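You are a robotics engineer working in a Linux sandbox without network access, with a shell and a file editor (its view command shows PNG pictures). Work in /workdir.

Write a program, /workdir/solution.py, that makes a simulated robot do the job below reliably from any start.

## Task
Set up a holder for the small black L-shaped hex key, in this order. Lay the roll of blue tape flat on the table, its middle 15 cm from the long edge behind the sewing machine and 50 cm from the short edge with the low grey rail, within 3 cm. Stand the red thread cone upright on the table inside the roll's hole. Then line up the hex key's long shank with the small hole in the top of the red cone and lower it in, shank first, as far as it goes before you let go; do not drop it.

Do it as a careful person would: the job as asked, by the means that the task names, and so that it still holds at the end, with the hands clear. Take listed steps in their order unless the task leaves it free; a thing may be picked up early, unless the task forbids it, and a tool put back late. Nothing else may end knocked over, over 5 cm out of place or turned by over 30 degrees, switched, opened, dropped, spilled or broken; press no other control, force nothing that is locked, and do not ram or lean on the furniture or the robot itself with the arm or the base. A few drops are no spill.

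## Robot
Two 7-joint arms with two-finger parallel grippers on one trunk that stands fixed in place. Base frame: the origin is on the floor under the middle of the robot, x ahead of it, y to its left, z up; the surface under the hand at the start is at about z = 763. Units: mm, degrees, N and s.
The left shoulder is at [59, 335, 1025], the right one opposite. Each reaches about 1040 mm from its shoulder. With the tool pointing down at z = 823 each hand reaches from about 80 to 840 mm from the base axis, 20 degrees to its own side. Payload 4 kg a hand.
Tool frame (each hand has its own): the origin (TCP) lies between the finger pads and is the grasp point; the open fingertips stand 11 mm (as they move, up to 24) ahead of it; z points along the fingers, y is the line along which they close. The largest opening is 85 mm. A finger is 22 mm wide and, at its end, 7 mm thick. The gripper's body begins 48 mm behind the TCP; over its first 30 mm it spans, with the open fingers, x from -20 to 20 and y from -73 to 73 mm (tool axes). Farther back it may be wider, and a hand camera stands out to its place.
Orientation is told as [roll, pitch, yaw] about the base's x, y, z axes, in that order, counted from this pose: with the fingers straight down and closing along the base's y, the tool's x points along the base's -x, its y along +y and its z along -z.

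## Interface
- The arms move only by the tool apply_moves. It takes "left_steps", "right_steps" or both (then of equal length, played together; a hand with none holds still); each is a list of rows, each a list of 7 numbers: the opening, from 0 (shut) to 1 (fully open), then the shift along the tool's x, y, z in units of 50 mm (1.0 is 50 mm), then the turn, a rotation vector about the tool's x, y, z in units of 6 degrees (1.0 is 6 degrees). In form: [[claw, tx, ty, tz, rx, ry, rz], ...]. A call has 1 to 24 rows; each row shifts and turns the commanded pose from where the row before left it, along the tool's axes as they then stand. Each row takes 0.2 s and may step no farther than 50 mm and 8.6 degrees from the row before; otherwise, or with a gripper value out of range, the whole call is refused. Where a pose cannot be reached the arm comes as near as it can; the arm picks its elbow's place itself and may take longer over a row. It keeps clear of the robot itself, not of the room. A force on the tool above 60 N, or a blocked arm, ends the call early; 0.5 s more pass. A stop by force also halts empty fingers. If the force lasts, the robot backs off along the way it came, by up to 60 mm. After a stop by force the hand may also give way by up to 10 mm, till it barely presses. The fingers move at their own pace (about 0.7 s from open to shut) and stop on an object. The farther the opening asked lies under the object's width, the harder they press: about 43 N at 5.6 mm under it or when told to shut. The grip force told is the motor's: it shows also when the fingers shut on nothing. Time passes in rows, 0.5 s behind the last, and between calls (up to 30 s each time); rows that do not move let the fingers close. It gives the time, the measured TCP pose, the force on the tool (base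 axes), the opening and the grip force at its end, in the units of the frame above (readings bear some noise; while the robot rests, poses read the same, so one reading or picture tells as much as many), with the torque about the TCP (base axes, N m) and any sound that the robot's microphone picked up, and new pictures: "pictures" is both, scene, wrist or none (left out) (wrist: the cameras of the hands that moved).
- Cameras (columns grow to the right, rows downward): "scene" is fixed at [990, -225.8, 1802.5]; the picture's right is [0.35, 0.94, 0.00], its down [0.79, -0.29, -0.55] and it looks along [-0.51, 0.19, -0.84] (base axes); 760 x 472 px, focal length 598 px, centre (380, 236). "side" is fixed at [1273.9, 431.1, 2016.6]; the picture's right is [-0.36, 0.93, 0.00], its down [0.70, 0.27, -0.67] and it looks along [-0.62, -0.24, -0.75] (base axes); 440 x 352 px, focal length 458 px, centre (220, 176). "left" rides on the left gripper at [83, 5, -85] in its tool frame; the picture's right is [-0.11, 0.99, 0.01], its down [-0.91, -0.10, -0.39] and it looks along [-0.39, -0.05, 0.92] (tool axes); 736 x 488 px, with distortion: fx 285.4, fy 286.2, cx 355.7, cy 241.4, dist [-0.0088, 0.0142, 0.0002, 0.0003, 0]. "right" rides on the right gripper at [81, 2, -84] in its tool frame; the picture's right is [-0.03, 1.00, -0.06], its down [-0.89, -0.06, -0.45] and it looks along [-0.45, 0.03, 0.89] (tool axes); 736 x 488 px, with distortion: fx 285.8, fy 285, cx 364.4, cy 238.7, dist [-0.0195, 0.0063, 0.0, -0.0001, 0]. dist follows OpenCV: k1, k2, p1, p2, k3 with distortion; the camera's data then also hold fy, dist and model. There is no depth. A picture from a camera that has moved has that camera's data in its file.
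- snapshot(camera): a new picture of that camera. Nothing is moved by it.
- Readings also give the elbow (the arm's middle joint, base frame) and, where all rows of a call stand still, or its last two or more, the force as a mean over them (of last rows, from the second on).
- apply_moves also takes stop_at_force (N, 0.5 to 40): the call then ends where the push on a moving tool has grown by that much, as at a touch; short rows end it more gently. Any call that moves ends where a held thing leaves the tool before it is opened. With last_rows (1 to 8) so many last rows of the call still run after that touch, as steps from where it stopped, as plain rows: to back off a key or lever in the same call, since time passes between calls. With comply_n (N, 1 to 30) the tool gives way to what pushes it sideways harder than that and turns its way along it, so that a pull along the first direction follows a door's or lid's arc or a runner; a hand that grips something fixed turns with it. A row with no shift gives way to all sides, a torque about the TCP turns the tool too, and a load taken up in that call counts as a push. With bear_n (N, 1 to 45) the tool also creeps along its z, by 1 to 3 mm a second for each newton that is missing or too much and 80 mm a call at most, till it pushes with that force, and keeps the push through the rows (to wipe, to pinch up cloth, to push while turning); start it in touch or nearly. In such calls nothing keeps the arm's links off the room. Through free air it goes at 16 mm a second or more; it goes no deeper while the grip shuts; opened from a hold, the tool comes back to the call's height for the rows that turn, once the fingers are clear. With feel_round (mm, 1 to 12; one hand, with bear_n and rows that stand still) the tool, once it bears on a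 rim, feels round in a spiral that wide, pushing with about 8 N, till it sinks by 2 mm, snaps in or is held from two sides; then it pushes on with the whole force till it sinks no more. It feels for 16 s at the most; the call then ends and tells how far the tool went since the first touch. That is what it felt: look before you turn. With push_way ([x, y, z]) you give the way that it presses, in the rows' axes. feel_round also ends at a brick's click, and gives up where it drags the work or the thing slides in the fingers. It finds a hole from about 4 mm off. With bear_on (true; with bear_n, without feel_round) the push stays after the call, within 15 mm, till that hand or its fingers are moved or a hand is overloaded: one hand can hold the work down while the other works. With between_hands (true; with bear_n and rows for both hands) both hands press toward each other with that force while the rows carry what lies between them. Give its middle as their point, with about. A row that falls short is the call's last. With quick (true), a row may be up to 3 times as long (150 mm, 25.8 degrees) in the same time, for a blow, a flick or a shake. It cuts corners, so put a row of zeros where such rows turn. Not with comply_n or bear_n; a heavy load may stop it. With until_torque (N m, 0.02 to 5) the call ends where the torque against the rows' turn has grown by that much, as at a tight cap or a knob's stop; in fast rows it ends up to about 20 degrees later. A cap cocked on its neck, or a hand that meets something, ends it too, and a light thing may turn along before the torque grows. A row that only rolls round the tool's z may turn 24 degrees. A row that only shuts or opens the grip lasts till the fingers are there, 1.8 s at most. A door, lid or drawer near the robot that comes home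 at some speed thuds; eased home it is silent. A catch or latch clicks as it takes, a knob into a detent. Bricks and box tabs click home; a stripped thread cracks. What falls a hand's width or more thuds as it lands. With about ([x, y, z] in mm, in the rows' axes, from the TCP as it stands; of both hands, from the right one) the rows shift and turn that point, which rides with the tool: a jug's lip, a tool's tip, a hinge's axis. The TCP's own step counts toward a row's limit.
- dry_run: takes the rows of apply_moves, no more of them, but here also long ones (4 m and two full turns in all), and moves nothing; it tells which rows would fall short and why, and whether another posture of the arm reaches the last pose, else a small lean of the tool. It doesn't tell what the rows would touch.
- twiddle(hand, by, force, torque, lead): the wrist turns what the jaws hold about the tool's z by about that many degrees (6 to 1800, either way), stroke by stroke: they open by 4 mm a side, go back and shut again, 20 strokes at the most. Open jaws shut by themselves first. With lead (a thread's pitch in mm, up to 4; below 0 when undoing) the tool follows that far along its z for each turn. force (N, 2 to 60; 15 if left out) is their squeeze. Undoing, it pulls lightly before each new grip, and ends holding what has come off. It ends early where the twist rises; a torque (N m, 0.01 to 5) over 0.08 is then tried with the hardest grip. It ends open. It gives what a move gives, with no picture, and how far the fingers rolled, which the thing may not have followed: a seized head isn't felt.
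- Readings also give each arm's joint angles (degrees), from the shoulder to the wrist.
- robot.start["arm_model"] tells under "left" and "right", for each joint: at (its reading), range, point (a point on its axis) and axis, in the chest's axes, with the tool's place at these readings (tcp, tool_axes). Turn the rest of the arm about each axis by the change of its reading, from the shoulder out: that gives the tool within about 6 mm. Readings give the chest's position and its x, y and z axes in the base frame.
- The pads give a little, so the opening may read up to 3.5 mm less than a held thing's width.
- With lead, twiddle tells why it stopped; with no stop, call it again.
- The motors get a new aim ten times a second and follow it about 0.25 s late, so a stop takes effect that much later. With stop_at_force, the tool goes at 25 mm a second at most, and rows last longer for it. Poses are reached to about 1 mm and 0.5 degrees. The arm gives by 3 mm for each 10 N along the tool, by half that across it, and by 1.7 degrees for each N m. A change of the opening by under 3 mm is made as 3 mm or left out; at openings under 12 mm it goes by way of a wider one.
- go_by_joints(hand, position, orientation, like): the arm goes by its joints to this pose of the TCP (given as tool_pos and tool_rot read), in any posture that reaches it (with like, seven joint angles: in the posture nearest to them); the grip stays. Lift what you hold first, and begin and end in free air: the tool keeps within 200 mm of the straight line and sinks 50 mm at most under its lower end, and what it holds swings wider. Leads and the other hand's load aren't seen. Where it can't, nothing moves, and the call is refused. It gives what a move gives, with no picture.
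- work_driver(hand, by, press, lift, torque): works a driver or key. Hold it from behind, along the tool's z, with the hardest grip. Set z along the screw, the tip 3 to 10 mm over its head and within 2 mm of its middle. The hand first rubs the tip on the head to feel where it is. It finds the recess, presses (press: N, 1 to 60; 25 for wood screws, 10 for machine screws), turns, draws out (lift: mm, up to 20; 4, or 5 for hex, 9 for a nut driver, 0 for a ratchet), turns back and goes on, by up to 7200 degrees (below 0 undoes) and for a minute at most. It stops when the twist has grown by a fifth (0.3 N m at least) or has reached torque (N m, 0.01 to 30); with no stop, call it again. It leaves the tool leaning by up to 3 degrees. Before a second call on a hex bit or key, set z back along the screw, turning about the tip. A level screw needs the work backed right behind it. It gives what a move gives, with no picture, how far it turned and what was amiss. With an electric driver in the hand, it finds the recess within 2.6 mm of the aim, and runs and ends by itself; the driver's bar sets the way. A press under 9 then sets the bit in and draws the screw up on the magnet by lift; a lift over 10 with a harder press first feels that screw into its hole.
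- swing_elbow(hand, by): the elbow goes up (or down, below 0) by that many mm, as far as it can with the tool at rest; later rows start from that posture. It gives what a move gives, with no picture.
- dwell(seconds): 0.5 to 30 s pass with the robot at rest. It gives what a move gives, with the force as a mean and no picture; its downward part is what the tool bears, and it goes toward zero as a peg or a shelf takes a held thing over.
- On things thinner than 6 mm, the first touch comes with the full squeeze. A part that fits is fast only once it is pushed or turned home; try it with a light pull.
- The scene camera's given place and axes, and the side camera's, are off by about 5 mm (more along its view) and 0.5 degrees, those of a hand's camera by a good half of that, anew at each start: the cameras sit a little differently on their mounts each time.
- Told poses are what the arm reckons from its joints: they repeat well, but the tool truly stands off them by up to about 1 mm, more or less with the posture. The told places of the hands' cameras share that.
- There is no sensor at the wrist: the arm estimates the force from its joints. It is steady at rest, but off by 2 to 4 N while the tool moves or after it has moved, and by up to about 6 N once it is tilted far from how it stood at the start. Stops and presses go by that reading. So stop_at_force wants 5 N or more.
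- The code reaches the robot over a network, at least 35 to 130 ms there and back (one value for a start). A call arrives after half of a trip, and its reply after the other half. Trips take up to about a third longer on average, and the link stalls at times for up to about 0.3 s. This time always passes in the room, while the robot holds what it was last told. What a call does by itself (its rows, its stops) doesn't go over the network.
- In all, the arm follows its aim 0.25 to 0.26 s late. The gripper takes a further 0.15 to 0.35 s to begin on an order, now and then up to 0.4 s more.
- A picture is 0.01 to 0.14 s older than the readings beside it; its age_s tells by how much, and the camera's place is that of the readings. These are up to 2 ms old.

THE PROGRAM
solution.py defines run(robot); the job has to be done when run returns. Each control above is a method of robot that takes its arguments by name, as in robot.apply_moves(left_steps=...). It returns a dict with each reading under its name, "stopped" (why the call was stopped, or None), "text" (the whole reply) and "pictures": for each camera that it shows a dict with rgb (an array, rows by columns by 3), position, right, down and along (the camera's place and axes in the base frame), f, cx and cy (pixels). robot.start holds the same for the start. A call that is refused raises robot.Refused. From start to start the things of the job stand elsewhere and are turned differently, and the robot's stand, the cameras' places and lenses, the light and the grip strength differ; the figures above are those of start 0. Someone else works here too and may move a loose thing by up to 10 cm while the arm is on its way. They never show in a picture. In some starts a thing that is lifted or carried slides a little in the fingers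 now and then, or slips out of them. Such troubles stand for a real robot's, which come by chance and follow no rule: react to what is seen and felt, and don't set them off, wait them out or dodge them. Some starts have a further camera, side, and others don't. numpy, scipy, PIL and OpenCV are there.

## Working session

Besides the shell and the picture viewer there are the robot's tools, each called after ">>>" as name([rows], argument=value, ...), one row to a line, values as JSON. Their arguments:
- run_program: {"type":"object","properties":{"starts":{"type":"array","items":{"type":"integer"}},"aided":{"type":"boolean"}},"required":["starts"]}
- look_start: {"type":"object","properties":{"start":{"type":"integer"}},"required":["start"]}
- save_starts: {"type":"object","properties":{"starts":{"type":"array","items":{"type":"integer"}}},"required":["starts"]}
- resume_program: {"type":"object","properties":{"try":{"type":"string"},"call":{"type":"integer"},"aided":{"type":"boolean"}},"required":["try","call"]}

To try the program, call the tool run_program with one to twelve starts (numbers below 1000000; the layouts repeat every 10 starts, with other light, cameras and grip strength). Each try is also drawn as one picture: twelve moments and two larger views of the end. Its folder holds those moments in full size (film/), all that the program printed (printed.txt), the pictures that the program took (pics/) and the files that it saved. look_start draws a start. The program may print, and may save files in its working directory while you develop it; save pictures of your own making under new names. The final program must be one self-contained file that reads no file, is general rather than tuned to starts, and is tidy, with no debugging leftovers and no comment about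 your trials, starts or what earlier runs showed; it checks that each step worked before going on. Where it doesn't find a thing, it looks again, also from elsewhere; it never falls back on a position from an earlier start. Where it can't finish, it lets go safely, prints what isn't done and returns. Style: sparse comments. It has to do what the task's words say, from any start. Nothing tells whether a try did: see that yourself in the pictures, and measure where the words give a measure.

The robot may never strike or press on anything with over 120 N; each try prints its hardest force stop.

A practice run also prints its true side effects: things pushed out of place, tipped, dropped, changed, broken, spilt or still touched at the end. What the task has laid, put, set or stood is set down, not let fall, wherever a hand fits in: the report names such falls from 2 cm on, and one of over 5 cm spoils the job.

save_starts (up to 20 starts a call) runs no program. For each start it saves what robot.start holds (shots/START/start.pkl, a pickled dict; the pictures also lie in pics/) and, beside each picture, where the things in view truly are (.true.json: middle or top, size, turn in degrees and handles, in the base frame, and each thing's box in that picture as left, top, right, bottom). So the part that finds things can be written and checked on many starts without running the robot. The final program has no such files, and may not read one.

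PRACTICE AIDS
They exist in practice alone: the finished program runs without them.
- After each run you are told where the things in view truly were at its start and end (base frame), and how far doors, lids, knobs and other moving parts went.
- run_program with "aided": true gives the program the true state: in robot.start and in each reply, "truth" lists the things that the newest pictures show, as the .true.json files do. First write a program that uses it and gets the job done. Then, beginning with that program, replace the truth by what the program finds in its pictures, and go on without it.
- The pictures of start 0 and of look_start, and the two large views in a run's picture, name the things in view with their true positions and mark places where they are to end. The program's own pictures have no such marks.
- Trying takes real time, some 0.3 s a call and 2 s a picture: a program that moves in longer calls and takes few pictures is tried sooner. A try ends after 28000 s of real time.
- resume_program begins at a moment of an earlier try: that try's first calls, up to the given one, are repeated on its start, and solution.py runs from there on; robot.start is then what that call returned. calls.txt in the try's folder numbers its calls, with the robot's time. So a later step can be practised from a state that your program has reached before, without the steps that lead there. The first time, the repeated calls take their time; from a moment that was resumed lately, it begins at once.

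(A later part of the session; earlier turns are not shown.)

```bash
cd /workdir && sed -n 1,345p dev/p6_job.py
```

```text
# ---------------------------------------------------------------- the job

@dataclass
class Errand:
    grasps: object  # thing -> costs and poses of the hand
    endings: object  # thing, grasp -> lists of poses for the last part of its way
    opening: float
    lift: float  # 0 for a stroke over the table


def twirls_for(turn):
    return np.digitize(abs(turn), [STEERING, 95])


def edge_cases(key, along, margin):
    """The places, 20 mm apart, around one along the back edge, each with the side that the key lies on."""
    first, last = np.floor((along - margin) / 20), np.ceil((along + margin) / 20)
    return [(20 * step, key.size[1] > 0) for step in range(int(first), int(last) + 1)]


class Job:
    def __init__(self, robot):
        readings = dict(robot.start)
        self.robot = robot
        self.arms = [Arm(robot, side, readings) for side in ("right", "left")]
        self.table = None
        self.things = {}
        self.clutter = np.zeros((0, 3))
        self.rests = {}
        self.mishaps = []  # poses of a hand in which something went wrong
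        self.edge_sightings = [0.0]
        self.takeable = {}
        self.early_tries = 2
        self.key_taken = False
        self.undone = list(STEPS)

    @property
    def goal(self):
        return self.table.point(GOAL_FROM_RAIL_EDGE, GOAL_FROM_BACK_EDGE)

    def other(self, arm):
        return self.arms[arm is self.arms[0]]

    def space(self, arm, without=None, other_joints=None):
        other = self.other(arm)
        obstacles = [self.clutter] + [thing.points for kind, thing in self.things.items() if kind is not without]
        return Space(self.table, np.concatenate(obstacles), arm.chain, other.chain,
                     other.joints if other_joints is None else other_joints)

    # ---- getting about

    def aloft(self, pose):
        return backed(pose, max(self.table.z + TRAVEL_HEIGHT - pose[0][2], 0) / max(-pose[1][2, 2], 0.5))

    def rise(self, arm):
        pose, space = arm.pose, self.space(arm)
        missing = self.table.z + TRAVEL_HEIGHT - pose[0][2]
        if missing < 10:
            return
        homeward = unit(level(arm.chain.shoulder - pose[0]))
        ends = [shifted(pose, missing * (UP + share * homeward)) for share in (0, 0.5, 1)]
        if pose[1][2, 2] < -0.5:
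            ends.insert(0, self.aloft(pose))
        arm.move(next((end for end in ends if space.track(arm.joints, line(pose, end), 1.0) is not None), ends[0]))

    def travel(self, arm, pose, joints):
        if abs(arm.joints - joints).max() < 5 and apart(arm.pose, pose) < 5:
            return
        self.rise(arm)
        arm.move_joints(pose, joints)

    def viewpoint(self, arm, target, places, other_joints=None):
        """A pose and posture to look at a target from the first of the places that can be had, or nearer home."""
        space = self.space(arm, other_joints=other_joints)
        for pull, place in product(range(0, 500, 40), places):
            pose = arm.looking(place + pull * unit(level(arm.chain.shoulder - place)), target)
            if space.hand_gaps([pose], FULL_OPENING)[0] > AMPLE_GAP - 1:
                for joints in arm.chain.postures(pose, SWINGS[:3]):
                    if space.track(joints, [pose], 12.0) is not None:
                        return pose, joints
        return None

    def look_at(self, arm, target, places):
        viewpoint = self.viewpoint(arm, target, places)
        if not viewpoint:
            return []
        self.travel(arm, *viewpoint)
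        return [arm.look()]

    def park(self, arm):
        if arm not in self.rests:
            along, aim = (120, 260) if arm.side == "right" else (820, 720)
            rest = self.viewpoint(arm, self.table.point(aim, 130), [self.table.point(along, 160, 450)])
            self.rests[arm] = rest or (arm.pose, arm.joints)
        self.travel(arm, *self.rests[arm])
        if arm.opening < FULL_OPENING:
            arm.grip(FULL_OPENING)

    # ---- looking

    def find_table(self):
        fixed = [View(picture, weight=0.05) for name, picture in self.robot.start["pictures"].items()
                 if name in ("scene", "side")]
        views = [arm.first_view for arm in self.arms] + fixed
        for tilt in (25, 20, -60, 0):
            self.table = locate_table(views, locate_roll(views, ROUGH_TABLE_Z, 20))
            if self.table:
                break
            for arm in self.arms:
                arm.follow(line(arm.pose, (arm.pose[0] + 20 * UP, spin([0, tilt, 0]) @ arm.pose[1])))
                views.append(arm.look())
        else:
            raise Setback("the table's edges or the roll are not in sight")
        self.survey()
        heights = [height for height in map(self.touch_table, self.arms) if height is not None]
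        self.table.corner[2] = np.mean(heights or [self.table.z])
        self.table = locate_table(self.survey(), self.things.get(Roll)) or self.table

    def touch_table(self, arm):
        """The table's height, from a light touch on a free spot. On the way, the pads show against the bare top."""
        for spot in self.free_spots(self.table.point(300 if arm.side == "right" else 700, 180)):
            pose = backed((spot, downward(unit(level(spot - arm.chain.shoulder)), 0)), tip_reach(Key.OPENING))
            space, way = self.space(arm), line(self.aloft(pose), pose)
            for joints in arm.chain.postures(self.aloft(pose)):
                if space.track(joints, way) is not None and space.hand_gaps(way, FULL_OPENING).min() > 15:
                    self.travel(arm, self.aloft(pose), joints)
                    arm.move(backed(pose, 25))
                    arm.look()
                    arm.grip(Key.OPENING)
                    touched = arm.feel(backed(pose, -20), 2.5)
                    height = arm.pose[0][2] - tip_reach(Key.OPENING)
                    self.park(arm)
                    return height if touched else None
        return None

    def locate(self, kind, views, near=None):
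        if kind is Roll:
            thing = locate_roll(views, self.table.z, 0.5, self.table)
        elif kind is Cone:
            thing = locate_cone(views, self.table, self.things.get(Roll))
        else:
            thing = locate_key(views, self.table, near)
        self.things.pop(kind, None)
        if thing:
            self.things[kind] = thing
        return thing

    def survey(self):
        for arm in sorted(self.arms, key=lambda arm: -arm.pose[0][2]):
            self.park(arm)
        views = [arm.look() for arm in self.arms]
        for kind in (Roll, Cone, Key):
            self.locate(kind, views)
        self.clutter = locate_clutter(views, self.table, self.things.values())
        return views

    def find(self, kind):
        """The thing as last seen, or as found by a closer look at each part of the table."""
        for along, inward in product((400, 620, 180, 840), (130, 330)):
            if kind in self.things:
                break
            arm, target = self.arms[along > 500], self.table.point(along, inward)
            self.park(self.other(arm))
            views = self.look_at(arm, target, [self.table.point(along, min(inward + 60, 300), 360)])
            if views:
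                self.locate(kind, views)
        if kind not in self.things:
            raise Setback(f"the {kind.NAME} is nowhere to be seen")
        return self.things[kind]

    # ---- taking and putting

    def mishaps_near(self, pose):
        return sum(apart(pose, (level(position) + UP * pose[0][2], frame)) < 20 for position, frame in self.mishaps)

    def plan(self, thing, errand, slack=SLACK, least_gap=LEAST_GAP):
        """An arm, a grasp and the posture over it from which the errand can be run."""
        options = []
        for arm in self.arms:
            space = self.space(arm, type(thing), self.rests[self.other(arm)][1])
            for cost, grasp in errand.grasps(thing):
                if arm.chain.postures(grasp, SWINGS[:5]):
                    gap = space.hand_gaps([backed(grasp, back) for back in (0, 30, 60, 100)], errand.opening).min()
                    outward = level(grasp[0] - arm.chain.shoulder)
                    cost += 0.1 * angle(level(grasp[1][:, 0]), outward) + 0.05 * norm(outward) + 2 * crowding(gap)
                    cost += 2 * crowding(3 * arm.chain.elbow_room(backed(grasp, arm.chain.hand)[0]))
                    cost += 60 * self.mishaps_near(grasp)
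                    if gap > least_gap:
                        options.append((cost, arm, space, grasp))
        for _, arm, space, grasp in sorted(options, key=lambda option: option[0])[:150]:
            entry, lifted, load = self.aloft(grasp), shifted(grasp, UP * errand.lift), thing.carried(grasp, NOWHERE)
            postures = [(joints, space.track(joints, route([entry, grasp, lifted]), slack))
                        for joints in arm.chain.postures(entry, SWINGS)]
            postures = [pair for pair in postures if pair[1] is not None]
            ways = space.ways if errand.lift else space.sweeps
            for way, ending in islice(ways(lifted, load, errand.endings(thing, grasp)), 8 if postures else 0):
                for joints, at_lift in postures:
                    if space.track(at_lift, way + route(ending), slack) is not None:
                        return arm, grasp, joints
        return None

    def close_in(self, arm, kind, errand, grasp):
        """Brings the open fingers round the thing; False if it turns out to lie elsewhere."""
        arm.opening, expected = errand.opening, self.things[kind]
        arm.move(backed(grasp, 120))
        thing = self.look_again(arm, kind)
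        planned, grasp = grasp, nearest(errand.grasps(thing), grasp)
        if apart(grasp, planned) > 15 or norm(thing.points - expected.points).max() > 25:
            return False
        arm.move(backed(grasp, 50))
        if not self.still_there(arm, kind):
            return False
        grasp = self.things[kind].pose_like(thing, grasp)
        arm.move(backed(grasp, 48))
        if errand.lift:
            short = arm.feel(grasp, 5)
        else:
            arm.move(backed(grasp, 15))
            short = arm.feel(backed(grasp, -8), 1.5, 13) - 8
        if abs(short) > 5:
            raise Setback(f"the fingers did not get round the {kind.NAME}")
        return self.still_there(arm, kind, 0 if errand.lift else short)

    def still_there(self, arm, kind, higher=0.0):
        """Measures the thing anew where it was last seen."""
        view, seen = arm.look(), self.things[kind]
        seen = replace(seen, origin=seen.origin + UP * higher)
        thing, shares = seen.refined([view], (3, 3, 0.01), (0.01, 0.01, 2), 0.7, reaches=(6, 4, 2))
        if shares[0] < 0.35:
            return False
        self.things[kind] = thing
        if kind is Key:
            self.edge_in(view, thing.origin)
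        return apart(thing.pose_like(seen, arm.pose), arm.pose) < 6

    def look_again(self, arm, kind):
        view = arm.look()
        thing = self.locate(kind, [view], arm.pose[0])
        if not thing:
            raise Setback(f"the {kind.NAME} is no longer where it was")
        if kind is Key:
            self.edge_in(view, thing.origin)
        return thing

    def edge_in(self, view, near):
        edge = locate_edge(view, self.table, near)
        if edge is not None:
            self.edge_sightings.append(edge)
            self.table.edge = np.median(self.edge_sightings[-3:])

    def reach_for(self, kind, errands_for):
        """Brings a hand's open fingers round a thing, for the first of the errands that is feasible."""
        for _ in range(6):
            for errand in errands_for(self.things[kind]):
                plan = self.plan(self.things[kind], errand) or self.plan(self.things[kind], errand, **TIGHT)
                if plan:
                    break
            else:
                raise Setback(f"there is no way to take the {kind.NAME} where it is")
            arm, grasp, joints = plan
            self.park(self.other(arm))
            self.travel(arm, self.aloft(grasp), joints)
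            if self.close_in(arm, kind, errand, grasp):
                return arm, errand
        raise Setback(f"the {kind.NAME} does not stay in place")

    def pick_up(self, arm, kind):
        arm.grip(0.0)
        arm.hold(self.things.pop(kind))
        arm.move(shifted(arm.pose, UP * kind.LIFT), step=8)
        self.check_hold(arm, [arm.look()])

    def fetch(self, kind, *endings):
        """Picks a thing up for the first of the endings that is feasible, and returns the arm and these."""
        errands = [Errand(kind.grasps, each, kind.OPENING, kind.LIFT) for each in endings]
        arm, errand = self.reach_for(kind, lambda thing: errands)
        self.pick_up(arm, kind)
        return arm, errand.endings

    def check_hold(self, arm, views):
        """Measures how the thing sits in the fingers now."""
        name = arm.load.NAME
        if not arm.loaded:
            raise Setback(f"the {name} is not in the fingers")
        held, shares = arm.held.in_hand(views, arm.pose)
        if shares[0] < 0.35:
            raise Setback(f"the {name} does not sit in the fingers as it should")
        arm.hold(held)

    def choose_way(self, arm, thing, endings):
        space, load = self.space(arm, type(thing)), thing.carried(arm.pose, NOWHERE)
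        for slack in (SLACK, TIGHT["slack"], 1.0):
            for way, ending in islice(space.ways(arm.pose, load, endings(thing, arm.pose)), 30):
                if space.track(arm.joints, way + route(ending), slack) is not None:
                    return way, ending
        raise Setback(f"there is no way to move the {thing.NAME}")

    def carry(self, arm, endings):
        """Carries what is held to the beginning of an ending, and returns that ending."""
        way, ending = self.choose_way(arm, arm.held, endings)
        arm.move(*way, step=20)
        return ending

    def set_down(self, arm, spot_in):
        """Lowers what is held onto the table, at the spot that spot_in finds in the hand's view."""
        lift = arm.load.LIFT
        for _ in range(2):
            for _ in range(4):
                view = arm.look()
                self.check_hold(arm, [view])
                above = arm.held.set_at(spot_in(view) + UP * lift).pose_like(arm.held, arm.pose)
                settled = apart(arm.pose, above) < 4
                arm.move(above, step=10)
                if settled:
                    break
            arm.move(above)
            if 0 < arm.feel(shifted(above, -UP * (lift + 10)), 2.5, 18) < 21:
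                return self.leave(arm)
            arm.move(above, step=10)
        raise Setback(f"the {arm.load.NAME} does not come down on the table")

    def leave(self, arm):
        arm.let_go(arm.load.OPENING)
        arm.move(backed(arm.pose, 45), step=12)

    def onto(self, spots, thing, pose):
        for spot, turn in product(spots, (0, 25, -25, 50, -50, 80, -80, 115, -115, 150, -150, 180)):
            down = thing.set_at(spot, turn).pose_like(thing, pose)
            down = shifted(down, UP * max(spot[2] - backed(down, -tip_reach(thing.WIDTH))[0][2], 0))
            if not self.mishaps_near(down):
                yield [shifted(down, UP * thing.LIFT), down]

    def free_spots(self, near, without=None):
        """A few spots of the table with room around them, near a point and the goal but out of the holder's way."""
        spots = self.table.point(*np.mgrid[110:900:20, 110:380:20]).reshape(-1, 3)
        others = [self.clutter, self.goal + 60 * spokes(UP, 12), *([position] for position, _ in self.mishaps)]
        others += [thing.points for kind, thing in self.things.items() if kind is not without]
        room = cKDTree(np.concatenate(others)[:, :2]).query(spots[:, :2])[0]
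        costs = norm(spots - self.table.under(near)) + 0.7 * norm(spots - self.goal) + 10 * np.maximum(120 - room, 0)
        for _ in range(3):
            spot = spots[costs.argmin()]
            costs[norm(spots - spot) < 100] = np.inf
            yield spot

    def aside(self, thing, pose):
```

```bash
cd /workdir && sed -n 346,679p dev/p6_job.py
```

```text
        return self.onto(self.free_spots(pose[0], type(thing)), thing, pose)

    def put_aside(self, arm):
        ending = self.carry(arm, self.aside)
        spot = self.table.under(arm.load.carried(NOWHERE, ending[-1]).foot)
        self.set_down(arm, lambda view: spot)

    def move_aside(self, kind):
        self.put_aside(self.fetch(kind, self.aside)[0])

    def recover(self):
        """Notes where a hand came to grief, and puts down whatever is still held."""
        for arm in self.arms if self.table else []:
            for _ in range(3):
                if arm.pose[0][2] < self.table.z + TRAVEL_HEIGHT + 30:
                    self.mishaps.append(arm.pose)
                with suppress(Setback):
                    if arm.loaded:
                        self.park(self.other(arm))
                        views = [each.look() for each in self.arms]
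                        for kind, thing in list(self.things.items()):
                            self.things[kind] = self.locate(kind, views) or thing
                        self.put_aside(arm)
                    break
            with suppress(Setback):
                if arm.loaded:
                    arm.feel(shifted(arm.pose, UP * (self.table.z - arm.pose[0][2])), 3)
            with suppress(Setback):
                if arm.load:
                    self.leave(arm)

    # ---- the three steps

    def lay_roll(self):
        radius = self.things[Roll].radius
        spots = self.goal + np.concatenate([offset * spokes(UP, 16) for offset in (0, 5, 10, 15)])
        others = {kind: thing.points for kind, thing in self.things.items() if kind is not Roll}
        gaps = {kind: cKDTree(points[:, :2]).query(spots[:, :2])[0] - radius
                for kind, points in {**others, None: self.clutter}.items()}
        best = (norm(spots - self.goal) + 2 * np.maximum(16 - np.min(list(gaps.values()), 0), 0)).argmin()
        if Key in gaps and not self.key_is_ready() and (self.early_tries > 0 or gaps[Key][best] < LEAST_GAP):
            self.early_tries -= 1
            return self.ready_key()
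        if Cone in gaps and gaps[Cone][best] < LEAST_GAP + 3:
            return self.move_aside(Cone)
        endings = partial(self.onto, [spots[best]])
        arm, _ = self.fetch(Roll, endings)
        self.carry(arm, endings)
        self.set_down(arm, lambda view: spots[best])

    def roll_in(self, view):
        roll, shares = self.things[Roll].refined([view], (5, 5, 0.01), size=0.5, reaches=(8, 5, 3, 2))
        if shares[0] < 0.35:
            raise Setback("the roll is no longer where it was")
        self.things[Roll] = roll
        return roll.origin

    def stand_cone(self):
        if not self.things[Cone].upright:
            return self.move_aside(Cone)
        into_roll = partial(self.onto, [self.things[Roll].origin])
        arm, endings = self.fetch(Cone, into_roll, self.aside)
        if endings is not into_roll:
            return self.put_aside(arm)
        self.carry(arm, endings)
        self.set_down(arm, self.roll_in)

    def edge_grasps(self, key):
        """Grasps of the key's short arm, if enough of it juts over the back edge."""
        outward, askew = -key.arm @ self.table.inward, abs(key.shank @ self.table.inward)
        footing = self.table.local(key.origin)[1] - self.table.edge
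        clear = (footing + 3.5 + 17 * askew) / max(outward, 0.01)
        return key.arm_grasps(max(clear, 20)) if outward > 0.9 and clear < 25 else []

    def edge_spot(self, along):
        return self.table.point(along, self.table.edge + Key.FOOTING)

    def take_key(self):
        return Errand(self.edge_grasps, self.into_cone, Key.OPENING, Key.LIFT)

    def with_holder(self):
        """The job as it will stand once the roll and the cone are in their place."""
        job = copy(self)
        if len(self.undone) > 1:
            job.things = {Roll: self.things[Roll].set_at(self.goal), Cone: Cone(self.goal, np.eye(3), [Cone.HEIGHT])}
        return job

    def can_take(self, key, along, margin=0.0):
        """Whether the key could be taken into the cone if it lay at that place along the back edge."""
        for case in edge_cases(key, along, margin):
            if case not in self.takeable:
                job = self.with_holder()
                there = key.after(self.edge_spot(case[0]), turn_between(key.arm, -self.table.inward))
                self.takeable[case] = bool(job.plan(there, job.take_key()))
            if not self.takeable[case]:
                return False
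        return True

    def stroke(self, spot, turn):
        """A push or a turn of the key. Far from the edge, a pushing hand may lean away from what stands behind it."""
        along, inland = (0, 0) if spot is None else self.table.local(spot)[:2]
        manners = list(product((1, -1), (0, 10, 20) if inland > 65 else (0,)))

        def grasps(key):
            return [(0.6 * lean ** 2, key.stroke_pose(spot, turn, side, lean)) for side, lean in manners]

        def endings(key, pose):
            manner = manners[np.argmin([apart(pose, grasp) for _, grasp in grasps(key)])]
            touch = key.stroke_pose(spot, turn, *manner, 0.0)
            target = spot if spot is None or inland > Key.TURNING_ROOM else self.edge_spot(along)
            return [[touch, key.after(target, turn).pose_like(key, touch)]]

        return Errand(grasps, endings, Key.SPAN, 0.0)

    def course_turns(self, key, courses):
        """How far the key has to be turned for each leg to go broadside; toward the edge, short arm first."""
        facing, turns = bearing(key.arm), []
        for leg, spot in zip(np.diff(courses, axis=1).swapaxes(0, 1), courses.swapaxes(0, 1)[1:]):
            half = np.where(self.table.local(spot)[:, 1] > Key.TURNING_ROOM, 90, 180)
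            turns.append(((bearing(leg) - facing + half) % (2 * half) - half) * (norm(leg) > 1))
            facing = facing + turns[-1]
        return np.transpose(turns)

    def course_costs(self, key, courses):
        """Rough costs of pushing the key along each list of spots: for the strokes, their length and tight places."""
        legs = np.diff(courses, axis=1)
        passed = courses[:, :-1, None] + legs[:, :, None] * np.linspace(0, 1, 11)[:, None]
        others = np.concatenate([self.clutter] + [t.points for t in self.things.values() if not isinstance(t, Key)])
        room = cKDTree(others[::3, :2]).query(passed[..., :2], distance_upper_bound=100)[0] - Key.REACH
        reach = np.max([arm.chain.elbow_room(passed + UP * (arm.chain.hand + 20)) for arm in self.arms], 0)
        tight = 0.3 * crowding(np.minimum(room, 3 * reach)) ** 2
        inland = self.table.local(courses[:, :-1])[..., 1] - Key.TURNING_ROOM
        twirl = 70 + tight[..., 0] + 2 * crowding(inland) + 1e5 * (inland < 0)
        push = 70 + 0.3 * norm(legs) + tight[..., 1:].max(-1)
        return (twirls_for(self.course_turns(key, courses)) * twirl + (norm(legs) > 1) * push).sum(1)

    def strokes_along(self, key, course):
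        """Each stroke that takes the key from spot to spot: the number of its leg, the key before it, spot and turn."""
        for leg, turn in enumerate(self.course_turns(key, course[None])[0]):
            if norm(course[leg + 1] - course[leg]) > 1:
                twirls = [(None, turn / twirls_for(turn)) for _ in range(twirls_for(turn))]
                for stroke in [*twirls, (course[leg + 1], 0 if twirls else turn)]:
                    yield leg, key, *stroke
                    key = key.after(*stroke)

    def courses(self, key):
        """Lists of four spots, from where the key lies to a place at the back edge where it can be taken."""
        here, (start, inland, _) = self.table.under(key.foot), self.table.local(key.foot)
        places = (along for along in sorted(range(120, 900, 20), key=lambda along: abs(along - start))
                  if self.can_take(key, along, 10))
        ends = [[self.table.point(along, inward), self.edge_spot(along)]
                for along, inward in product(islice(places, 6), (50, 70, 90))]
        if inland < 105 and self.can_take(key, start):
            ends.append([here, self.edge_spot(start)])
        bends = np.concatenate([here + np.outer(np.arange(-190, 200, 20), key.arm),
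                                self.table.point(*np.mgrid[80:900:40, 60:400:40]).reshape(-1, 3)])
        bends = [here, *bends[self.table.on_strip(bends, 45)]]
        return np.array([[here, bend, *end] for bend, end in product(bends, ends)]).reshape(-1, 4, 3)

    def next_stroke(self, key):
        """The first stroke of the best course whose strokes are all feasible, as a list; empty if there is none."""
        courses = self.courses(key)
        turns, lengths = self.course_turns(key, courses), norm(np.diff(courses, axis=1))
        costs = self.course_costs(key, courses)
        for _ in range(40):
            if costs.min(initial=np.inf) > 1e5:
                break
            best = costs.argmin()
            strokes = list(self.strokes_along(key, courses[best]))
            for leg, lying, spot, turn in strokes:
                if not self.plan(lying, self.stroke(spot, turn), **(TIGHT if lying is key else {})):
                    alike = (norm(courses[:, :-1] - courses[best, leg]) < 15) & (abs(turns - turns[best, leg]) < 6)
                    alike &= lengths > (1 if spot is None else 0.85 * lengths[best, leg])
                    costs[alike.any(1)] = np.inf
                    break
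            else:
                return [self.stroke(spot, turn) for _, _, spot, turn in strokes[:1]]
        return []

    def key_errands(self, key):
        """Taking the key, or else a stroke toward a place where it can be taken."""
        yield self.take_key()
        if self.edge_grasps(key):
            self.takeable.update(dict.fromkeys(edge_cases(key, self.table.local(key.foot)[0], 0), False))
        yield from self.next_stroke(key)

    def sweep_key(self, arm, errand):
        (touch, end), = errand.endings(self.things[Key], arm.pose)
        poses = route([arm.pose, arm.pose, touch, end], 8, 6)
        arm.follow(poses[:-2] + line(poses[-3], end, 3, 3), bear_n=SWEEP_FORCE)
        arm.grip(Key.SPAN + 6)
        arm.move(backed(arm.pose, 8), backed(arm.pose, 120))
        self.look_again(arm, Key)

    def key_is_ready(self):
        key = self.things[Key]
        return self.edge_grasps(key) and self.can_take(key, self.table.local(key.foot)[0])

    def ready_key(self):
        """The key is too thin to be pinched off the table; it is pushed to the edge before the holder hems it in."""
        for _ in range(MOST_STROKES):
            if self.key_is_ready():
                return
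            self.sweep_key(*self.reach_for(Key, self.next_stroke))

    def key_pose(self, key, pose, way, depth):
        """The hand's pose with the key's tip that deep in the cone and its short arm pointing that way."""
        corner = self.things[Cone].top + UP * (key.size[0] - depth) + way * np.clip(depth / 25, 0, 2.5)
        return key.hung_at(corner, way).pose_like(key, pose)

    def into_cone(self, key, pose):
        """Endings that turn the key shank down beside the cone, bring it over the hole and lower it."""
        cone, flat = self.things[Cone], key.set_at(key.foot)
        beside = self.table.along * np.sign((key.origin - cone.origin) @ self.table.along)
        for turn in sorted(range(-180, 180, 12), key=lambda t: angle(spin(UP * t) @ flat.shank, beside) + 0.1 * abs(t)):
            place = self.table.local(cone.origin + 200 * spin(UP * turn) @ flat.shank)
            low = key.set_at(self.table.point(*np.maximum(place[:2], 100), key.LIFT), turn)
            over, inside = (self.key_pose(key, pose, low.arm, depth) for depth in (-25, key.size[0] - 30))
            start = low.pose_like(key, pose)
            yield [start, (level(start[0]) + UP * over[0][2], over[1]), over, inside]

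    def cone_in(self, views):
        cone, shares = self.things[Cone].refined(views, (8, 8, 0.01), 0.3, 0.3, reaches=(12, 8, 5, 3, 2))
        if max(shares) < 0.25:
            raise Setback("the cone is no longer where it was")
        self.things[Cone] = cone

    def second_watcher(self, arm, poses):
        """Brings the other hand's camera to where it sees the hole, clear of the arm at the end of the poses."""
        helper, top, ahead = self.other(arm), self.things[Cone].top, unit(level(poses[-1][1][:, 2]))
        places = [top + 200 * spin(UP * turn) @ ahead + 240 * UP for turn in (0, 30, -30, 60, -60)]
        joints = (arm.chain.track(arm.joints, poses, 0.0) or [arm.joints])[-1]
        viewpoint = self.viewpoint(helper, top + 20 * UP, places, joints)
        if not viewpoint:
            return []
        self.travel(helper, *viewpoint)
        self.cone_in([helper.look()])
        return [helper]

    def lower_key(self, arm, watchers):
        """Lines the shank up with the hole and lowers it; True once the short arm rests on the rim."""
        length = arm.load.size[0]
        for depth in (-12, 25, length - 15):
            for _ in range(4):
                views = [watcher.look() for watcher in watchers]
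                self.check_hold(arm, views)
                key = arm.held
                if depth < 0:
                    self.cone_in(views)
                way, now = unit(level(key.arm)), (self.things[Cone].top - key.tip)[2]
                lined_up = self.key_pose(key, arm.pose, way, now)
                if apart(arm.pose, lined_up) < 3:
                    break
                if arm.feel(lined_up, 4):
                    return False
            if arm.feel(self.key_pose(key, arm.pose, way, depth), 5 if now > 0 else 3):
                return False
        return 0 < arm.feel(self.key_pose(arm.held, arm.pose, way, length + 5), 1.2, 10) < 13

    def fetch_key(self):
        self.takeable.clear()
        for _ in range(MOST_STROKES):
            arm, errand = self.reach_for(Key, self.key_errands)
            if errand.lift:
                self.key_taken = True
                self.pick_up(arm, Key)
                return arm
            self.sweep_key(arm, errand)
        raise Setback("the key does not come to lie at the table's edge")

    def insert_key(self):
        arm = self.fetch_key()
        _, upended, over, _ = self.carry(arm, self.into_cone)
        watchers = [arm, *self.second_watcher(arm, route([arm.pose, upended, over]))]
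        arm.move(upended, over, step=15)
        try:
            for _ in range(3):
                if self.lower_key(arm, watchers):
                    return self.release_key(arm)
                arm.move((level(arm.pose[0]) + UP * over[0][2], arm.pose[1]), step=8)
            raise Setback("the key does not go all the way into the cone")
        except Setback:
            arm.follow(line(arm.pose, (level(arm.pose[0]) + UP * over[0][2], arm.pose[1]), 8))
            raise

    def release_key(self, arm):
        way = arm.held.arm
        arm.let_go(14.0)
        free = shifted(arm.pose, 2.5 * UP)
        arm.move(free, shifted(backed(free, 12), 6 * way), shifted(backed(free, 50), 15 * way), step=5)

    def key_is_seated(self):
        cone, views = self.things[Cone], []
        for arm, side in zip(self.arms, (-1, 1)):
            views += self.look_at(arm, cone.top, [cone.top + side * 90 * self.table.along + 240 * UP])
            self.park(arm)
        return bool(views) and key_on_rim(views, cone)

    def next_step(self):
        """Looks at the table and does the first step that is not done."""
        if not self.table:
            self.find_table()
        self.survey()
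        self.undone = list(STEPS)
        roll = self.find(Roll)
        if norm(level(roll.origin - self.goal)) > 23:
            cone = self.things.get(Cone)
            return self.move_aside(Cone) if cone and roll.surrounds(cone) else self.lay_roll()
        self.undone.pop(0)
        cone = self.find(Cone)
        if not (cone.upright and roll.surrounds(cone)):
            return self.stand_cone()
        self.undone.pop(0)
        if not (self.key_taken and self.key_is_seated()):
            self.find(Key)
            return self.insert_key()
        self.undone.pop(0)


def run(robot):
    job = Job(robot)
    for _ in range(MOST_ROUNDS):
        try:
            job.next_step()
        except Setback as setback:
            print(f"Setback: {setback}")
            job.recover()
        if not job.undone:
            print("The holder is set up, with the key in it.")
            return
    for arm in job.arms if job.table else []:
        with suppress(Setback):
            job.park(arm)
    print("Not done: " + "; ".join(job.undone))
```

```bash
cd /workdir && cat dev/p4_kin.py; cat dev/tail.py; cat dev/sum.sh; cat dev/brief.sh; cat dev/build.sh
```

```text
# ---------------------------------------------------------------- the arms' kinematics

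def line(start, end, step=30.0, turn_step=7.0, long_way=False):
    """Evenly spaced poses after start, up to end."""
    turn = Rotation.from_matrix(end[1] @ start[1].T).as_rotvec(degrees=True)
    if long_way:
        turn = turn - 360 * unit(turn)
    count = int(max(1, np.ceil(norm(end[0] - start[0]) / step), np.ceil(norm(turn) / turn_step)))
    shares = np.arange(1, count + 1)[:, None] / count
    return list(zip(start[0] + shares * (end[0] - start[0]), spin(shares * turn) @ start[1]))


def route(poses, step=30.0, turn_step=7.0):
    return [pose for a, b in zip(poses, poses[1:]) for pose in line(a, b, step, turn_step)]


def shifted(pose, by):
    return pose[0] + by, pose[1]


def backed(pose, by):
    return shifted(pose, -by * pose[1][:, 2])


def in_poses(points, poses):
    return np.array([position + points @ frame.T for position, frame in poses])


def apart(a, b):
    """The distance between two poses, a degree counting as a millimetre."""
    return max(norm(a[0] - b[0]), np.degrees(Rotation.from_matrix(a[1].T @ b[1]).magnitude()))


def nearest(grasps, pose):
    return min((grasp for _, grasp in grasps), key=partial(apart, pose), default=NOWHERE)


def zyz_angles(matrix, branch):
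    return [np.arctan2(branch * matrix[1, 2], branch * matrix[0, 2]), branch * np.arccos(np.clip(matrix[2, 2], -1, 1)),
            np.arctan2(branch * matrix[2, 1], -branch * matrix[2, 0])]


class Chain:
    """One arm's joints, turned back to where they all read zero and the arm points straight up."""

    def __init__(self, start, side):
        model = start["arm_model"][side]
        chest = np.array(start["chest axes"], float)
        points = np.array([*model["point"], model["tcp"]]) @ chest + start["chest position"]
        ways = unit(np.array([*model["axis"], *model["tool_axes"]]) @ chest)
        for k, reading in enumerate(model["at"]):
            back = spin(-reading * ways[k]).T
            points[k + 1:] = (points[k + 1:] - points[k]) @ back + points[k]
            ways[k + 1:] = ways[k + 1:] @ back
        self.base, self.links = points[0], np.diff(points, axis=0)
        self.ways, self.tool = ways[:7], axes(ways[9], ways[7])
        self.crosses = np.cross(np.eye(3), self.ways[:, None])
        self.shoulder = level(points[0]) + UP * points[1, 2]
        self.upper, self.fore, self.hand = np.diff(points[1::2, 2])
        self.limits = np.array(model["range"], float).T
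        self.limits[0, 3] = 18.0  # the elbow stays bent

    def forward(self, joints):
        """The tool's pose, a point on each joint's axis, and these axes."""
        a = np.radians(joints)[:, None, None]
        turns = np.eye(3) + np.sin(a) * self.crosses + (1 - np.cos(a)) * (self.crosses @ self.crosses)
        frame, points, ways = np.eye(3), [self.base], []
        for turn, link, way in zip(turns, self.links, self.ways):
            frame = frame @ turn
            ways.append(frame @ way)
            points.append(points[-1] + frame @ link)
        return (points[-1], frame @ self.tool), np.array(points[:7]), np.array(ways)

    def slack(self, joints):
        """The room to the nearest limit; the elbow's bend needs less, as it follows from the pose alone."""
        return (np.minimum(joints - self.limits[0], self.limits[1] - joints) * [1, 1, 1, 2.5, 1, 1, 1]).min()

    def elbow_room(self, wrists):
        """How far the elbow is from its limits with the wrist at these places."""
        cosine = (norm(wrists - self.shoulder) ** 2 - self.upper ** 2 - self.fore ** 2) / (2 * self.upper * self.fore)
        bend = np.degrees(np.arccos(np.clip(cosine, -1, 1)))
        return np.minimum(bend - self.limits[0, 3], self.limits[1, 3] - bend)

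    def postures(self, pose, swings=(0.0,)):
        """Joint angles for a pose, with the elbow swung by the given angles from straight up."""
        reach = backed(pose, self.hand)[0] - self.shoulder
        out = (self.upper ** 2 - self.fore ** 2 + reach @ reach) / (2 * norm(reach))
        if abs(out) >= self.upper:
            return []
        way, found = unit(reach), []
        for swing in swings:
            rise = spin(way * swing) @ axes(way, UP)[:, 0]
            upper = way * out + rise * np.sqrt(self.upper ** 2 - out ** 2)
            hinge = np.cross(rise, way)
            shoulder, elbow = (axes(link, np.cross(hinge, link)) for link in (upper, reach - upper))
            first = min((zyz_angles(shoulder, branch) for branch in (1, -1)), key=lambda q: abs(q[2]))
            for branch in (1, -1):
                last = zyz_angles(elbow.T @ pose[1] @ self.tool.T, branch)
                joints = np.array([*np.degrees(first), angle(upper, reach - upper), *np.degrees(last)])
                found.append(joints * np.sign(self.ways.sum(1)))
        return [joints for joints in found if self.slack(joints) > 5]

    def track(self, joints, poses, slack=3.0):
        """Joint angles along the poses with the least joint motion; None if they run into a limit."""
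        found = []
        for position, frame in poses:
            for _ in range(6):
                (tcp, tool), points, ways = self.forward(joints)
                error = np.concatenate([position - tcp, 100 * np.cross(tool.T, frame.T).sum(0)])
                if norm(error) < 2:
                    break
                slopes = np.vstack([np.cross(ways, tcp - points).T, 200 * ways.T])
                joints = joints + np.degrees(slopes.T @ np.linalg.solve(slopes @ slopes.T + 25 * np.eye(6), error))
            else:
                return None
            if self.slack(joints) < slack:
                return None
            found.append(joints)
        return found




# ======== development harness
import pickle, time, traceback
np.set_printoptions(precision=1, suppress=True, linewidth=200)
_out = open('dev.txt', 'w')
def say(*a): print(*a, file=_out, flush=True)
TRUTH = {}
class Spy:
    def __init__(s, robot):
        s.r, s.start, s.Refused, s.log, s.n = robot, robot.start, robot.Refused, [], 0
        s.note('start', {}, robot.start)
    def note(s, name, kw, o):
        q = dict(o); q['pictures'] = {c: {k: v for k, v in p.items() if k != 'rgb'} for c, p in (o.get('pictures') or {}).items()}
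        s.log.append((name, kw, q))
        t = o.get('truth') or []
        if isinstance(t, dict): t = t.get('things') or [x for v in t.values() for x in (v['things'] if isinstance(v, dict) else v)]
        for x in t: TRUTH[x['name']] = x
        if name in ('apply_moves', 'go_by_joints'):
            h = kw.get('hand') or ('left' if 'left_steps' in kw else 'right')
            say('   #%d' % s.n, name[:5], h, 't', o['time'], np.array(o[h + '_tool_pos']), 'F', o[h + '_ft_force'], 'w', o[h + '_grip_width'], o[h + '_grasp_force'], 'q', np.array(o[h + '_joint angles']).round(), ('dq %.0f' % abs(np.subtract(kw['like'], o[h + '_joint angles'])).max()) if 'like' in kw else '', (o['stopped'] or '')[:140])
    def __getattr__(s, name):
        def f(**kw):
            s.n += 1
            try: o = getattr(s.r, name)(**kw)
            except s.Refused as e:
                s.log.append((name, kw, str(e))); say('   #%d REFUSED' % s.n, name, e); raise
            s.note(name, kw, o)
            return o
        return f
def err(t):
    n = {Roll: 'masking tape', Cone: 'red thread cone', Key: 'hex key'}[type(t)]
    c = t.origin + 46 * t.shank + 16.5 * t.arm if isinstance(t, Key) else (t.origin + t.top) / 2
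    txt = '%s at %s size %s tilt %.1f' % (t.NAME, c, t.size, angle(t.shank, -UP) if isinstance(t, Key) else angle(t.axis, UP))
    if n in TRUTH: txt += '  ERR %s true tilt %s size %s' % (c - TRUTH[n]['centre'], TRUTH[n]['tilt'], TRUTH[n]['size'][0])
    return txt
def wrap(cls, name, after):
    f = getattr(cls, name)
    def g(self, *a, **k):
        r = f(self, *a, **k); after(self, r, *a); return r
    setattr(cls, name, g)
def before(cls, name):
    f = getattr(cls, name)
    def g(self, *a, **k):
        say('==', name); return f(self, *a, **k)
    setattr(cls, name, g)
def table_err(job, r):
    say('table', job.goal, job.table.inward * 100)
    if "table's back leaf" in TRUTH:
        leaf = TRUTH["table's back leaf"]; U = heading(leaf['yaw'])
        say('goal ERR', job.goal - (leaf['top'] - 110 * U + 11 * np.cross(U, UP)), [(a.mount, a.mount_share) for a in job.arms])
wrap(Job, 'locate', lambda j, r, kind, views, *a: say(' locate', len(views), err(r) if r else kind.NAME + ' NONE'))
wrap(Thing, 'in_hand', lambda t, r, v, pose: say(' hold', err(r[0]), 'shares', ['%.2f' % x for x in r[1]], 'moved', (r[0].origin - t.origin) @ pose[1], Rotation.from_matrix(r[0].axes @ t.axes.T).as_rotvec(degrees=True) @ pose[1]))
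wrap(Job, 'roll_in', lambda j, r, *a: say(' roll_in', err(j.things[Roll])))
wrap(Job, 'cone_in', lambda j, r, *a: say(' cone_in', err(j.things[Cone])))
wrap(Job, 'close_in', lambda j, r, arm, kind, *a: say(' close_in', r, err(j.things[kind])))
wrap(Job, 'touch_table', lambda j, r, a: say(' touch', a.side, r, a.mount, a.mount_share))
wrap(Job, 'key_is_seated', lambda j, r, *a: say(' seated', r))
wrap(Arm, 'feel', lambda a, r, *x: say(' feel short %.1f' % r))
wrap(Job, 'find_table', table_err)
def edge_err(job, r, view, near):
    txt = ' edge %.1f' % job.table.edge
    if "table's back leaf" in TRUTH:
        leaf = TRUTH["table's back leaf"]; V = np.cross(heading(leaf['yaw']), UP)
        txt += ' ERR %.1f' % ((job.table.point(job.table.local(near)[0], job.table.edge) - leaf['top']) @ V + 139)
    if Key in job.things:
        k = job.things[Key]; txt += ' key U %.0f footing %.1f askew %.1f' % (job.table.local(k.origin)[0], job.table.local(k.origin)[1] - job.table.edge, turn_between(k.arm, -job.table.inward))
    say(txt)
wrap(Job, 'edge_in', edge_err)
for n in ('survey', 'lay_roll', 'stand_cone', 'insert_key', 'put_aside', 'recover', 'lower_key', 'release_key', 'set_down', 'sweep_key', 'pick_up'): before(Job, n)
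_init = Setback.__init__
def _sb(self, m): say('!! SETBACK', m); Exception.__init__(self, m)
Setback.__init__ = _sb
_run = run
def run(robot):
    spy = Spy(robot); t = time.process_time()
    try: _run(spy)
    finally:
        pickle.dump(spy.log, open('log.pkl', 'wb')); say('cpu', time.process_time() - t)
#!/bin/sh
# sum.sh RUNPREFIX : one line of events per start
for d in /workdir/runs/$1*; do echo "--- $(basename $d) $(grep '^ touch' $d/dev.txt | awk '{printf "%s z%.1f s%.2f ",substr($2,1,1),$3,$NF}') $(grep 'goal ERR' $d/dev.txt | cut -d']' -f1)] $(grep ^cpu $d/dev.txt | cut -c1-8)"
grep -E "^ edge|SETBACK|== (sweep|pick_up|lay|stand|insert|put_as|lower)|close_in False|seated" $d/dev.txt | awk '/^ edge/{e=$0; next} {if(e!="")print e; e=""; print}' | sed 's/close_in False.*/FALSE/; s/^ edge [-0-9.]* ERR/e/' | cut -c1-100 | tr '\n' ';' | sed 's/== //g; s/  */ /g; s/ footing / V/g; s/ askew / a/g; s/ key U / U/g; s/sweep_key/sw/g'; echo; done
#!/bin/sh
# brief.sh RUN : key phase in short
awk '/== insert_key/{f=1} f' /workdir/runs/$1/dev.txt | awk '/== sweep_key|== pick_up/{s=1} /== survey|^ locate/{s=0} s||/SETBACK|^ edge|close_in|seated/' | sed 's/ q \[.*\]  */ /; s/hex key at//; s/ apply / /' | cut -c1-${2:-130}
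#!/bin/sh
cd /workdir
cat dev/p[0-9]_*.py > solution.py
[ "$1" = final ] || cat dev/tail.py $1 >> solution.py
python -m py_compile solution.py && wc -l solution.py
```

```bash
cd /workdir && grep -n -B12 -A4 "SETBACK" runs/028_start16/dev.txt | cut -c1-220; echo ======; grep -n -B7 -A1 "SETBACK" runs/028_start24/dev.txt | cut -c1-220
```

```text
121-   #89 apply left t 168.0 [ 302.  -194.1  822. ] F [-0.1, -0.1, 1.7] w 55.7 0.1 q [ 66.  48.   1.  75.  -1.  57. -63.]  
122- edge 0.7 ERR -2.3 key U 397 footing 69.7 askew -0.3
123-   #91 apply left t 168.9 [ 303.  -193.5  822.2] F [0.2, -0.6, 1.5] w 55.7 0.0 q [ 66.  48.   1.  75.  -1.  57. -63.]  
124-   #92 apply left t 169.9 [ 301.3 -193.6  789.1] F [-0.2, -0.2, 1.1] w 55.7 0.0 q [ 65.  51.   1.  77.  -1.  52. -63.]  
125-   #93 apply left t 173.0 [ 302.5 -193.5  774.8] F [0.7, -0.2, 2.2] w 55.7 0.7 q [ 65.  52.   1.  77.  -1.  51. -63.]  stopped in row 13 (left hand): the force on the tool changed by as much as was asked; the command
126- feel short 9.4
127- edge 0.7 ERR -2.3 key U 392 footing 71.1 askew -0.6
128- close_in True hex key at [ 264.8 -198.   756.8] size [ 93.1 -34.8] tilt 90.0  ERR [ 1.8 -4.   0.8] true tilt 0 size 95.0
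129-== sweep_key
130-   #95 apply left t 176.5 [ 245.3 -194.4  774.3] F [7.4, 0.0, 8.2] w 56.8 1.8 q [ 72.  50.   2.  83.  -1.  47. -68.]  
131-   #96 apply left t 178.5 [ 245.2 -194.5  774.6] F [1.3, 0.2, 0.4] w 61.6 0.0 q [ 71.  50.   2.  83.  -2.  47. -68.]  
132-   #97 apply left t 180.1 [ 239.5 -192.1  888.2] F [-0.6, -0.6, 0.8] w 61.6 0.1 q [ 72.  40.   2.  77.  -1.  62. -69.]  
133:!! SETBACK the left hand did not get where it was sent: out of reach
134-== recover
135-== survey
136-   #98 apply left t 181.6 [ 239.7 -192.5  983.7] F [0.2, -0.3, -0.1] w 61.6 0.2 q [ 72.  36.   2.  67.  -1.  77. -69.]  
137-   #99 go_by left t 188.2 [ 349.2  264.1 1094.1] F [-0.5, -0.3, 1.3] w 61.6 0.1 q [-15. -17.  -0. 119. -29.  65.  48.] dq 1 
======
88- edge -1.2 ERR -1.0 key U 334 footing 249.0 askew 9.6
89- close_in True hex key at [ 425.4 -294.5  760.4] size [ 91.5 -34.1] tilt 90.0  ERR [-2.6 -1.5  0.4] true tilt 0 size 95.0
90-== sweep_key
91-   #66 apply left t 147.5 [ 304.8 -267.5  778. ] F [8.3, -0.4, 13.0] w 55.2 3.3 q [78. 55.  3. 74. 24. 44. 98.]  
92-   #67 apply left t 149.8 [ 289.8 -263.3  775. ] F [8.7, -0.8, 13.5] w 58.0 3.0 q [79. 54.  3. 76. 25. 43. 97.]  
93-   #68 apply left t 152.9 [ 288.3 -264.7  780.3] F [-0.5, 0.8, -0.4] w 61.1 0.0 q [79. 54.  2. 76. 25. 43. 97.]  
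94-   #69 apply left t 154.5 [ 242.6 -251.1  876.7] F [1.4, 1.5, -3.5] w 61.1 0.1 q [82. 44. -1. 76. 24. 55. 97.]  
95:!! SETBACK the left hand did not get where it was sent: out of reach
96-== recover
--
114- feel short 8.9
115- edge 1.2 ERR 1.3 key U 361 footing 76.4 askew 9.5
116- close_in True hex key at [ 256.8 -258.5  760.4] size [ 93.1 -34.9] tilt 90.0  ERR [ 2.8 -1.5  0.4] true tilt 0 size 95.0
117-== sweep_key
118-   #84 apply left t 181.9 [ 240.6 -259.6  778.4] F [6.0, 1.9, 10.2] w 55.6 1.6 q [ 74.  56.   3.  67.  -2.  56. -69.]  
119-   #85 apply left t 183.9 [ 240.3 -259.6  778.7] F [0.2, 0.3, -2.0] w 61.1 0.1 q [ 74.  56.   3.  67.  -2.  56. -69.]  
120-   #86 apply left t 185.5 [ 233.4 -256.5  889.7] F [-1.7, 1.2, -2.0] w 61.1 0.0 q [ 75.  49.   3.  61.  -2.  71. -69.]  
121:!! SETBACK the left hand did not get where it was sent: out of reach
122-== recover
--
194- edge 1.2 ERR 1.3 key U 365 footing 19.0 askew 0.5
195-   #142 apply left t 280.5 [ 191.9 -208.4  823.7] F [-1.5, 2.5, -1.1] w 20.4 0.1 q [ 76.  46.   0.  80.  -0.  54. -72.]  
196- edge -0.4 ERR -0.3 key U 365 footing 20.8 askew 0.4
197-   #144 apply left t 281.4 [ 191.9 -208.5  820.6] F [-1.4, 1.7, -0.4] w 20.4 0.0 q [ 76.  46.   0.  81.  -0.  54. -73.]  
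198-   #145 apply left t 284.1 [ 192.3 -207.9  782.4] F [-0.8, 2.4, -0.2] w 20.4 0.1 q [ 76.  49.   0.  83.  -0.  48. -73.]  stopped in row 10 (left hand): the force on the tool changed by as much as was asked; the comma
199-   #146 apply left t 285.1 [ 192.3 -208.2  782.4] F [-1.5, 2.5, -0.2] w 20.4 0.1 q [ 76.  49.   0.  82.  -0.  48. -73.]  stopped in row 2 (left hand): the force on the tool changed by as much as was asked; the comman
200- feel short 9.2
201:!! SETBACK the fingers did not get round the hex key
202-== recover
--
220- feel short 8.9
221- edge -0.4 ERR -0.3 key U 364 footing 18.8 askew 0.8
222- close_in True hex key at [ 204.3 -256.1  760.4] size [ 91.9 -34. ] tilt 90.0  ERR [-1.7 -2.1  0.4] true tilt 0 size 95.0
223-== sweep_key
224-   #161 apply left t 314.5 [ 239.  -256.7  778.3] F [5.8, 0.5, 8.4] w 55.6 1.8 q [ 72.  56.  -2.  68.   3.  56. 109.]  
225-   #162 apply left t 316.5 [ 238.6 -257.   778.6] F [-1.4, 1.2, 0.0] w 61.1 0.0 q [ 72.  56.  -2.  67.   3.  56. 109.]  
226-   #163 apply left t 318.1 [ 232.6 -254.2  890.4] F [-2.2, 2.5, -2.2] w 61.1 0.1 q [ 72.  48.  -4.  61.   3.  71. 108.]  
227:!! SETBACK the left hand did not get where it was sent: out of reach
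228-== recover
--
246- feel short 8.7
247- edge 0.2 ERR 0.3 key U 366 footing 21.2 askew 1.2
248- close_in True hex key at [ 207.1 -254.7  760.2] size [ 92.9 -34.5] tilt 90.0  ERR [ 3.1 -0.7  0.2] true tilt 0 size 95.0
249-== sweep_key
250-   #178 apply left t 345.8 [ 238.4 -255.7  778.2] F [5.1, 1.7, 6.6] w 55.6 1.7 q [ 73.  56.   1.  68.  -0.  56. -70.]  
251-   #179 apply left t 347.8 [ 238.1 -255.5  778.3] F [-0.3, 2.3, -0.7] w 61.1 0.0 q [ 73.  56.   1.  68.  -0.  56. -70.]  
252-   #180 apply left t 349.4 [ 232.8 -253.6  891.7] F [-0.3, 3.8, -1.1] w 61.1 0.0 q [ 74.  48.   1.  62.  -1.  71. -70.]  
253:!! SETBACK the left hand did not get where it was sent: out of reach
254-== recover
```

```bash
cd /workdir && cat > /tmp/a.py <<'E'
import pickle, numpy as np
np.set_printoptions(precision=2, suppress=True, linewidth=200)
for run, ns in (('028_start16', (95,96,97,98)), ('028_start24', (85,86,145,146))):
    log = pickle.load(open(f'runs/{run}/log.pkl','rb'))
    for n in ns:
        name, kw, o = log[n]
        print(run, n, name, {k:v for k,v in kw.items() if 'steps' not in k}); 
        if n in (97,86): print(np.array(kw['left_steps']))
        print(o['left_tool_pos'], o['left_tool_rot'], o['right_tool_pos'], o['right_elbow'], o['left_elbow'])
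        print([l for l in o['text'].split('\n') if not l.startswith(('left_','right_','chest','time'))])
E
python /tmp/a.py | cut -c1-900
```

```text
028_start16 95 apply_moves {'bear_n': 9.0}
[245.3, -194.4, 774.3] [0.5, 0.4, 179.0] [318.6, -400.9, 1097.6] [17.2, -280.9, 1440.9] [167.0, 26.9, 1296.9]
["left joints allow a turn about the tool's z of: [290.0, -130.0]"]
028_start16 96 apply_moves {}
[245.2, -194.5, 774.6] [0.5, 0.4, 179.0] [318.6, -401.0, 1097.6] [17.2, -280.9, 1440.9] [167.0, 26.9, 1296.9]
["left joints allow a turn about the tool's z of: [290.0, -130.0]"]
028_start16 97 apply_moves {}
[[ 0.72  0.   -0.   -0.16  0.    0.    0.  ]
 [ 0.72  0.    0.   -0.56  0.    0.    0.  ]
 [ 0.72  0.   -0.   -0.56  0.    0.    0.  ]
 [ 0.72  0.   -0.   -0.56  0.    0.    0.  ]
 [ 0.72  0.    0.   -0.56  0.    0.    0.  ]]
[239.5, -192.1, 888.2] [0.1, 0.1, 178.6] [318.6, -401.0, 1097.6] [17.2, -280.9, 1440.9] [149.9, 71.9, 1345.0]
["left joints allow a turn about the tool's z of: [280.0, -130.0]"]
028_start16 98 apply_moves {}
[239.7, -192.5, 983.7] [-0.1, 0.0, 178.5] [318.6, -401.0, 1097.6] [17.0, -281.1, 1440.1] [142.0, 96.8, 1365.0]
["left joints allow a turn about the tool's z of: [280.0, -120.0]"]
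028_start24 85 apply_moves {}
[240.3, -259.6, 778.7] [0.4, 0.7, 177.0] [308.8, -433.3, 1106.1] [17.1, -264.1, 1438.1] [159.1, -5.2, 1259.1]
["left joints allow a turn about the tool's z of: [280.0, -130.0]"]
028_start24 86 apply_moves {}
[[ 0.72  0.    0.   -0.16  0.    0.    0.  ]
 [ 0.72 -0.    0.   -0.56  0.    0.    0.  ]
 [ 0.72  0.    0.   -0.56  0.    0.    0.  ]
 [ 0.72 -0.   -0.   -0.56  0.    0.    0.  ]
 [ 0.72 -0.    0.   -0.56  0.    0.    0.  ]]
[233.4, -256.5, 889.7] [-0.2, 0.1, 177.0] [308.8, -433.3, 1106.1] [17.1, -264.1, 1438.1] [148.0, 27.1, 1303.1]
["left joints allow a turn about the tool's z of: [270.0, -120.0]"]
028_start24 145 apply_moves {'stop_at_force': 6.0}
[192.3, -207.9, 782.4] [0.2, 0.2, 176.9] [308.6, -433.6, 1105.9] [18.1, -263.1, 1438.0] [140.0, 23.0, 1301.0]
["left joints allow a turn about the tool's z of: [290.0, -120.0]", "stopped in row 10 (left hand): the force on the tool changed by as much as was asked; the commanded pose now lies on the row's line, as far along as the tool got"]
028_start24 146 apply_moves {'stop_at_force': 6.0}
[192.3, -208.2, 782.4] [0.2, 0.2, 176.9] [308.7, -433.6, 1105.9] [18.1, -263.1, 1438.0] [140.0, 22.0, 1301.0]
["left joints allow a turn about the tool's z of: [290.0, -120.0]", "stopped in row 2 (left hand): the force on the tool changed by as much as was asked; the commanded pose now lies on the row's line, as far along as the tool got"]
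```

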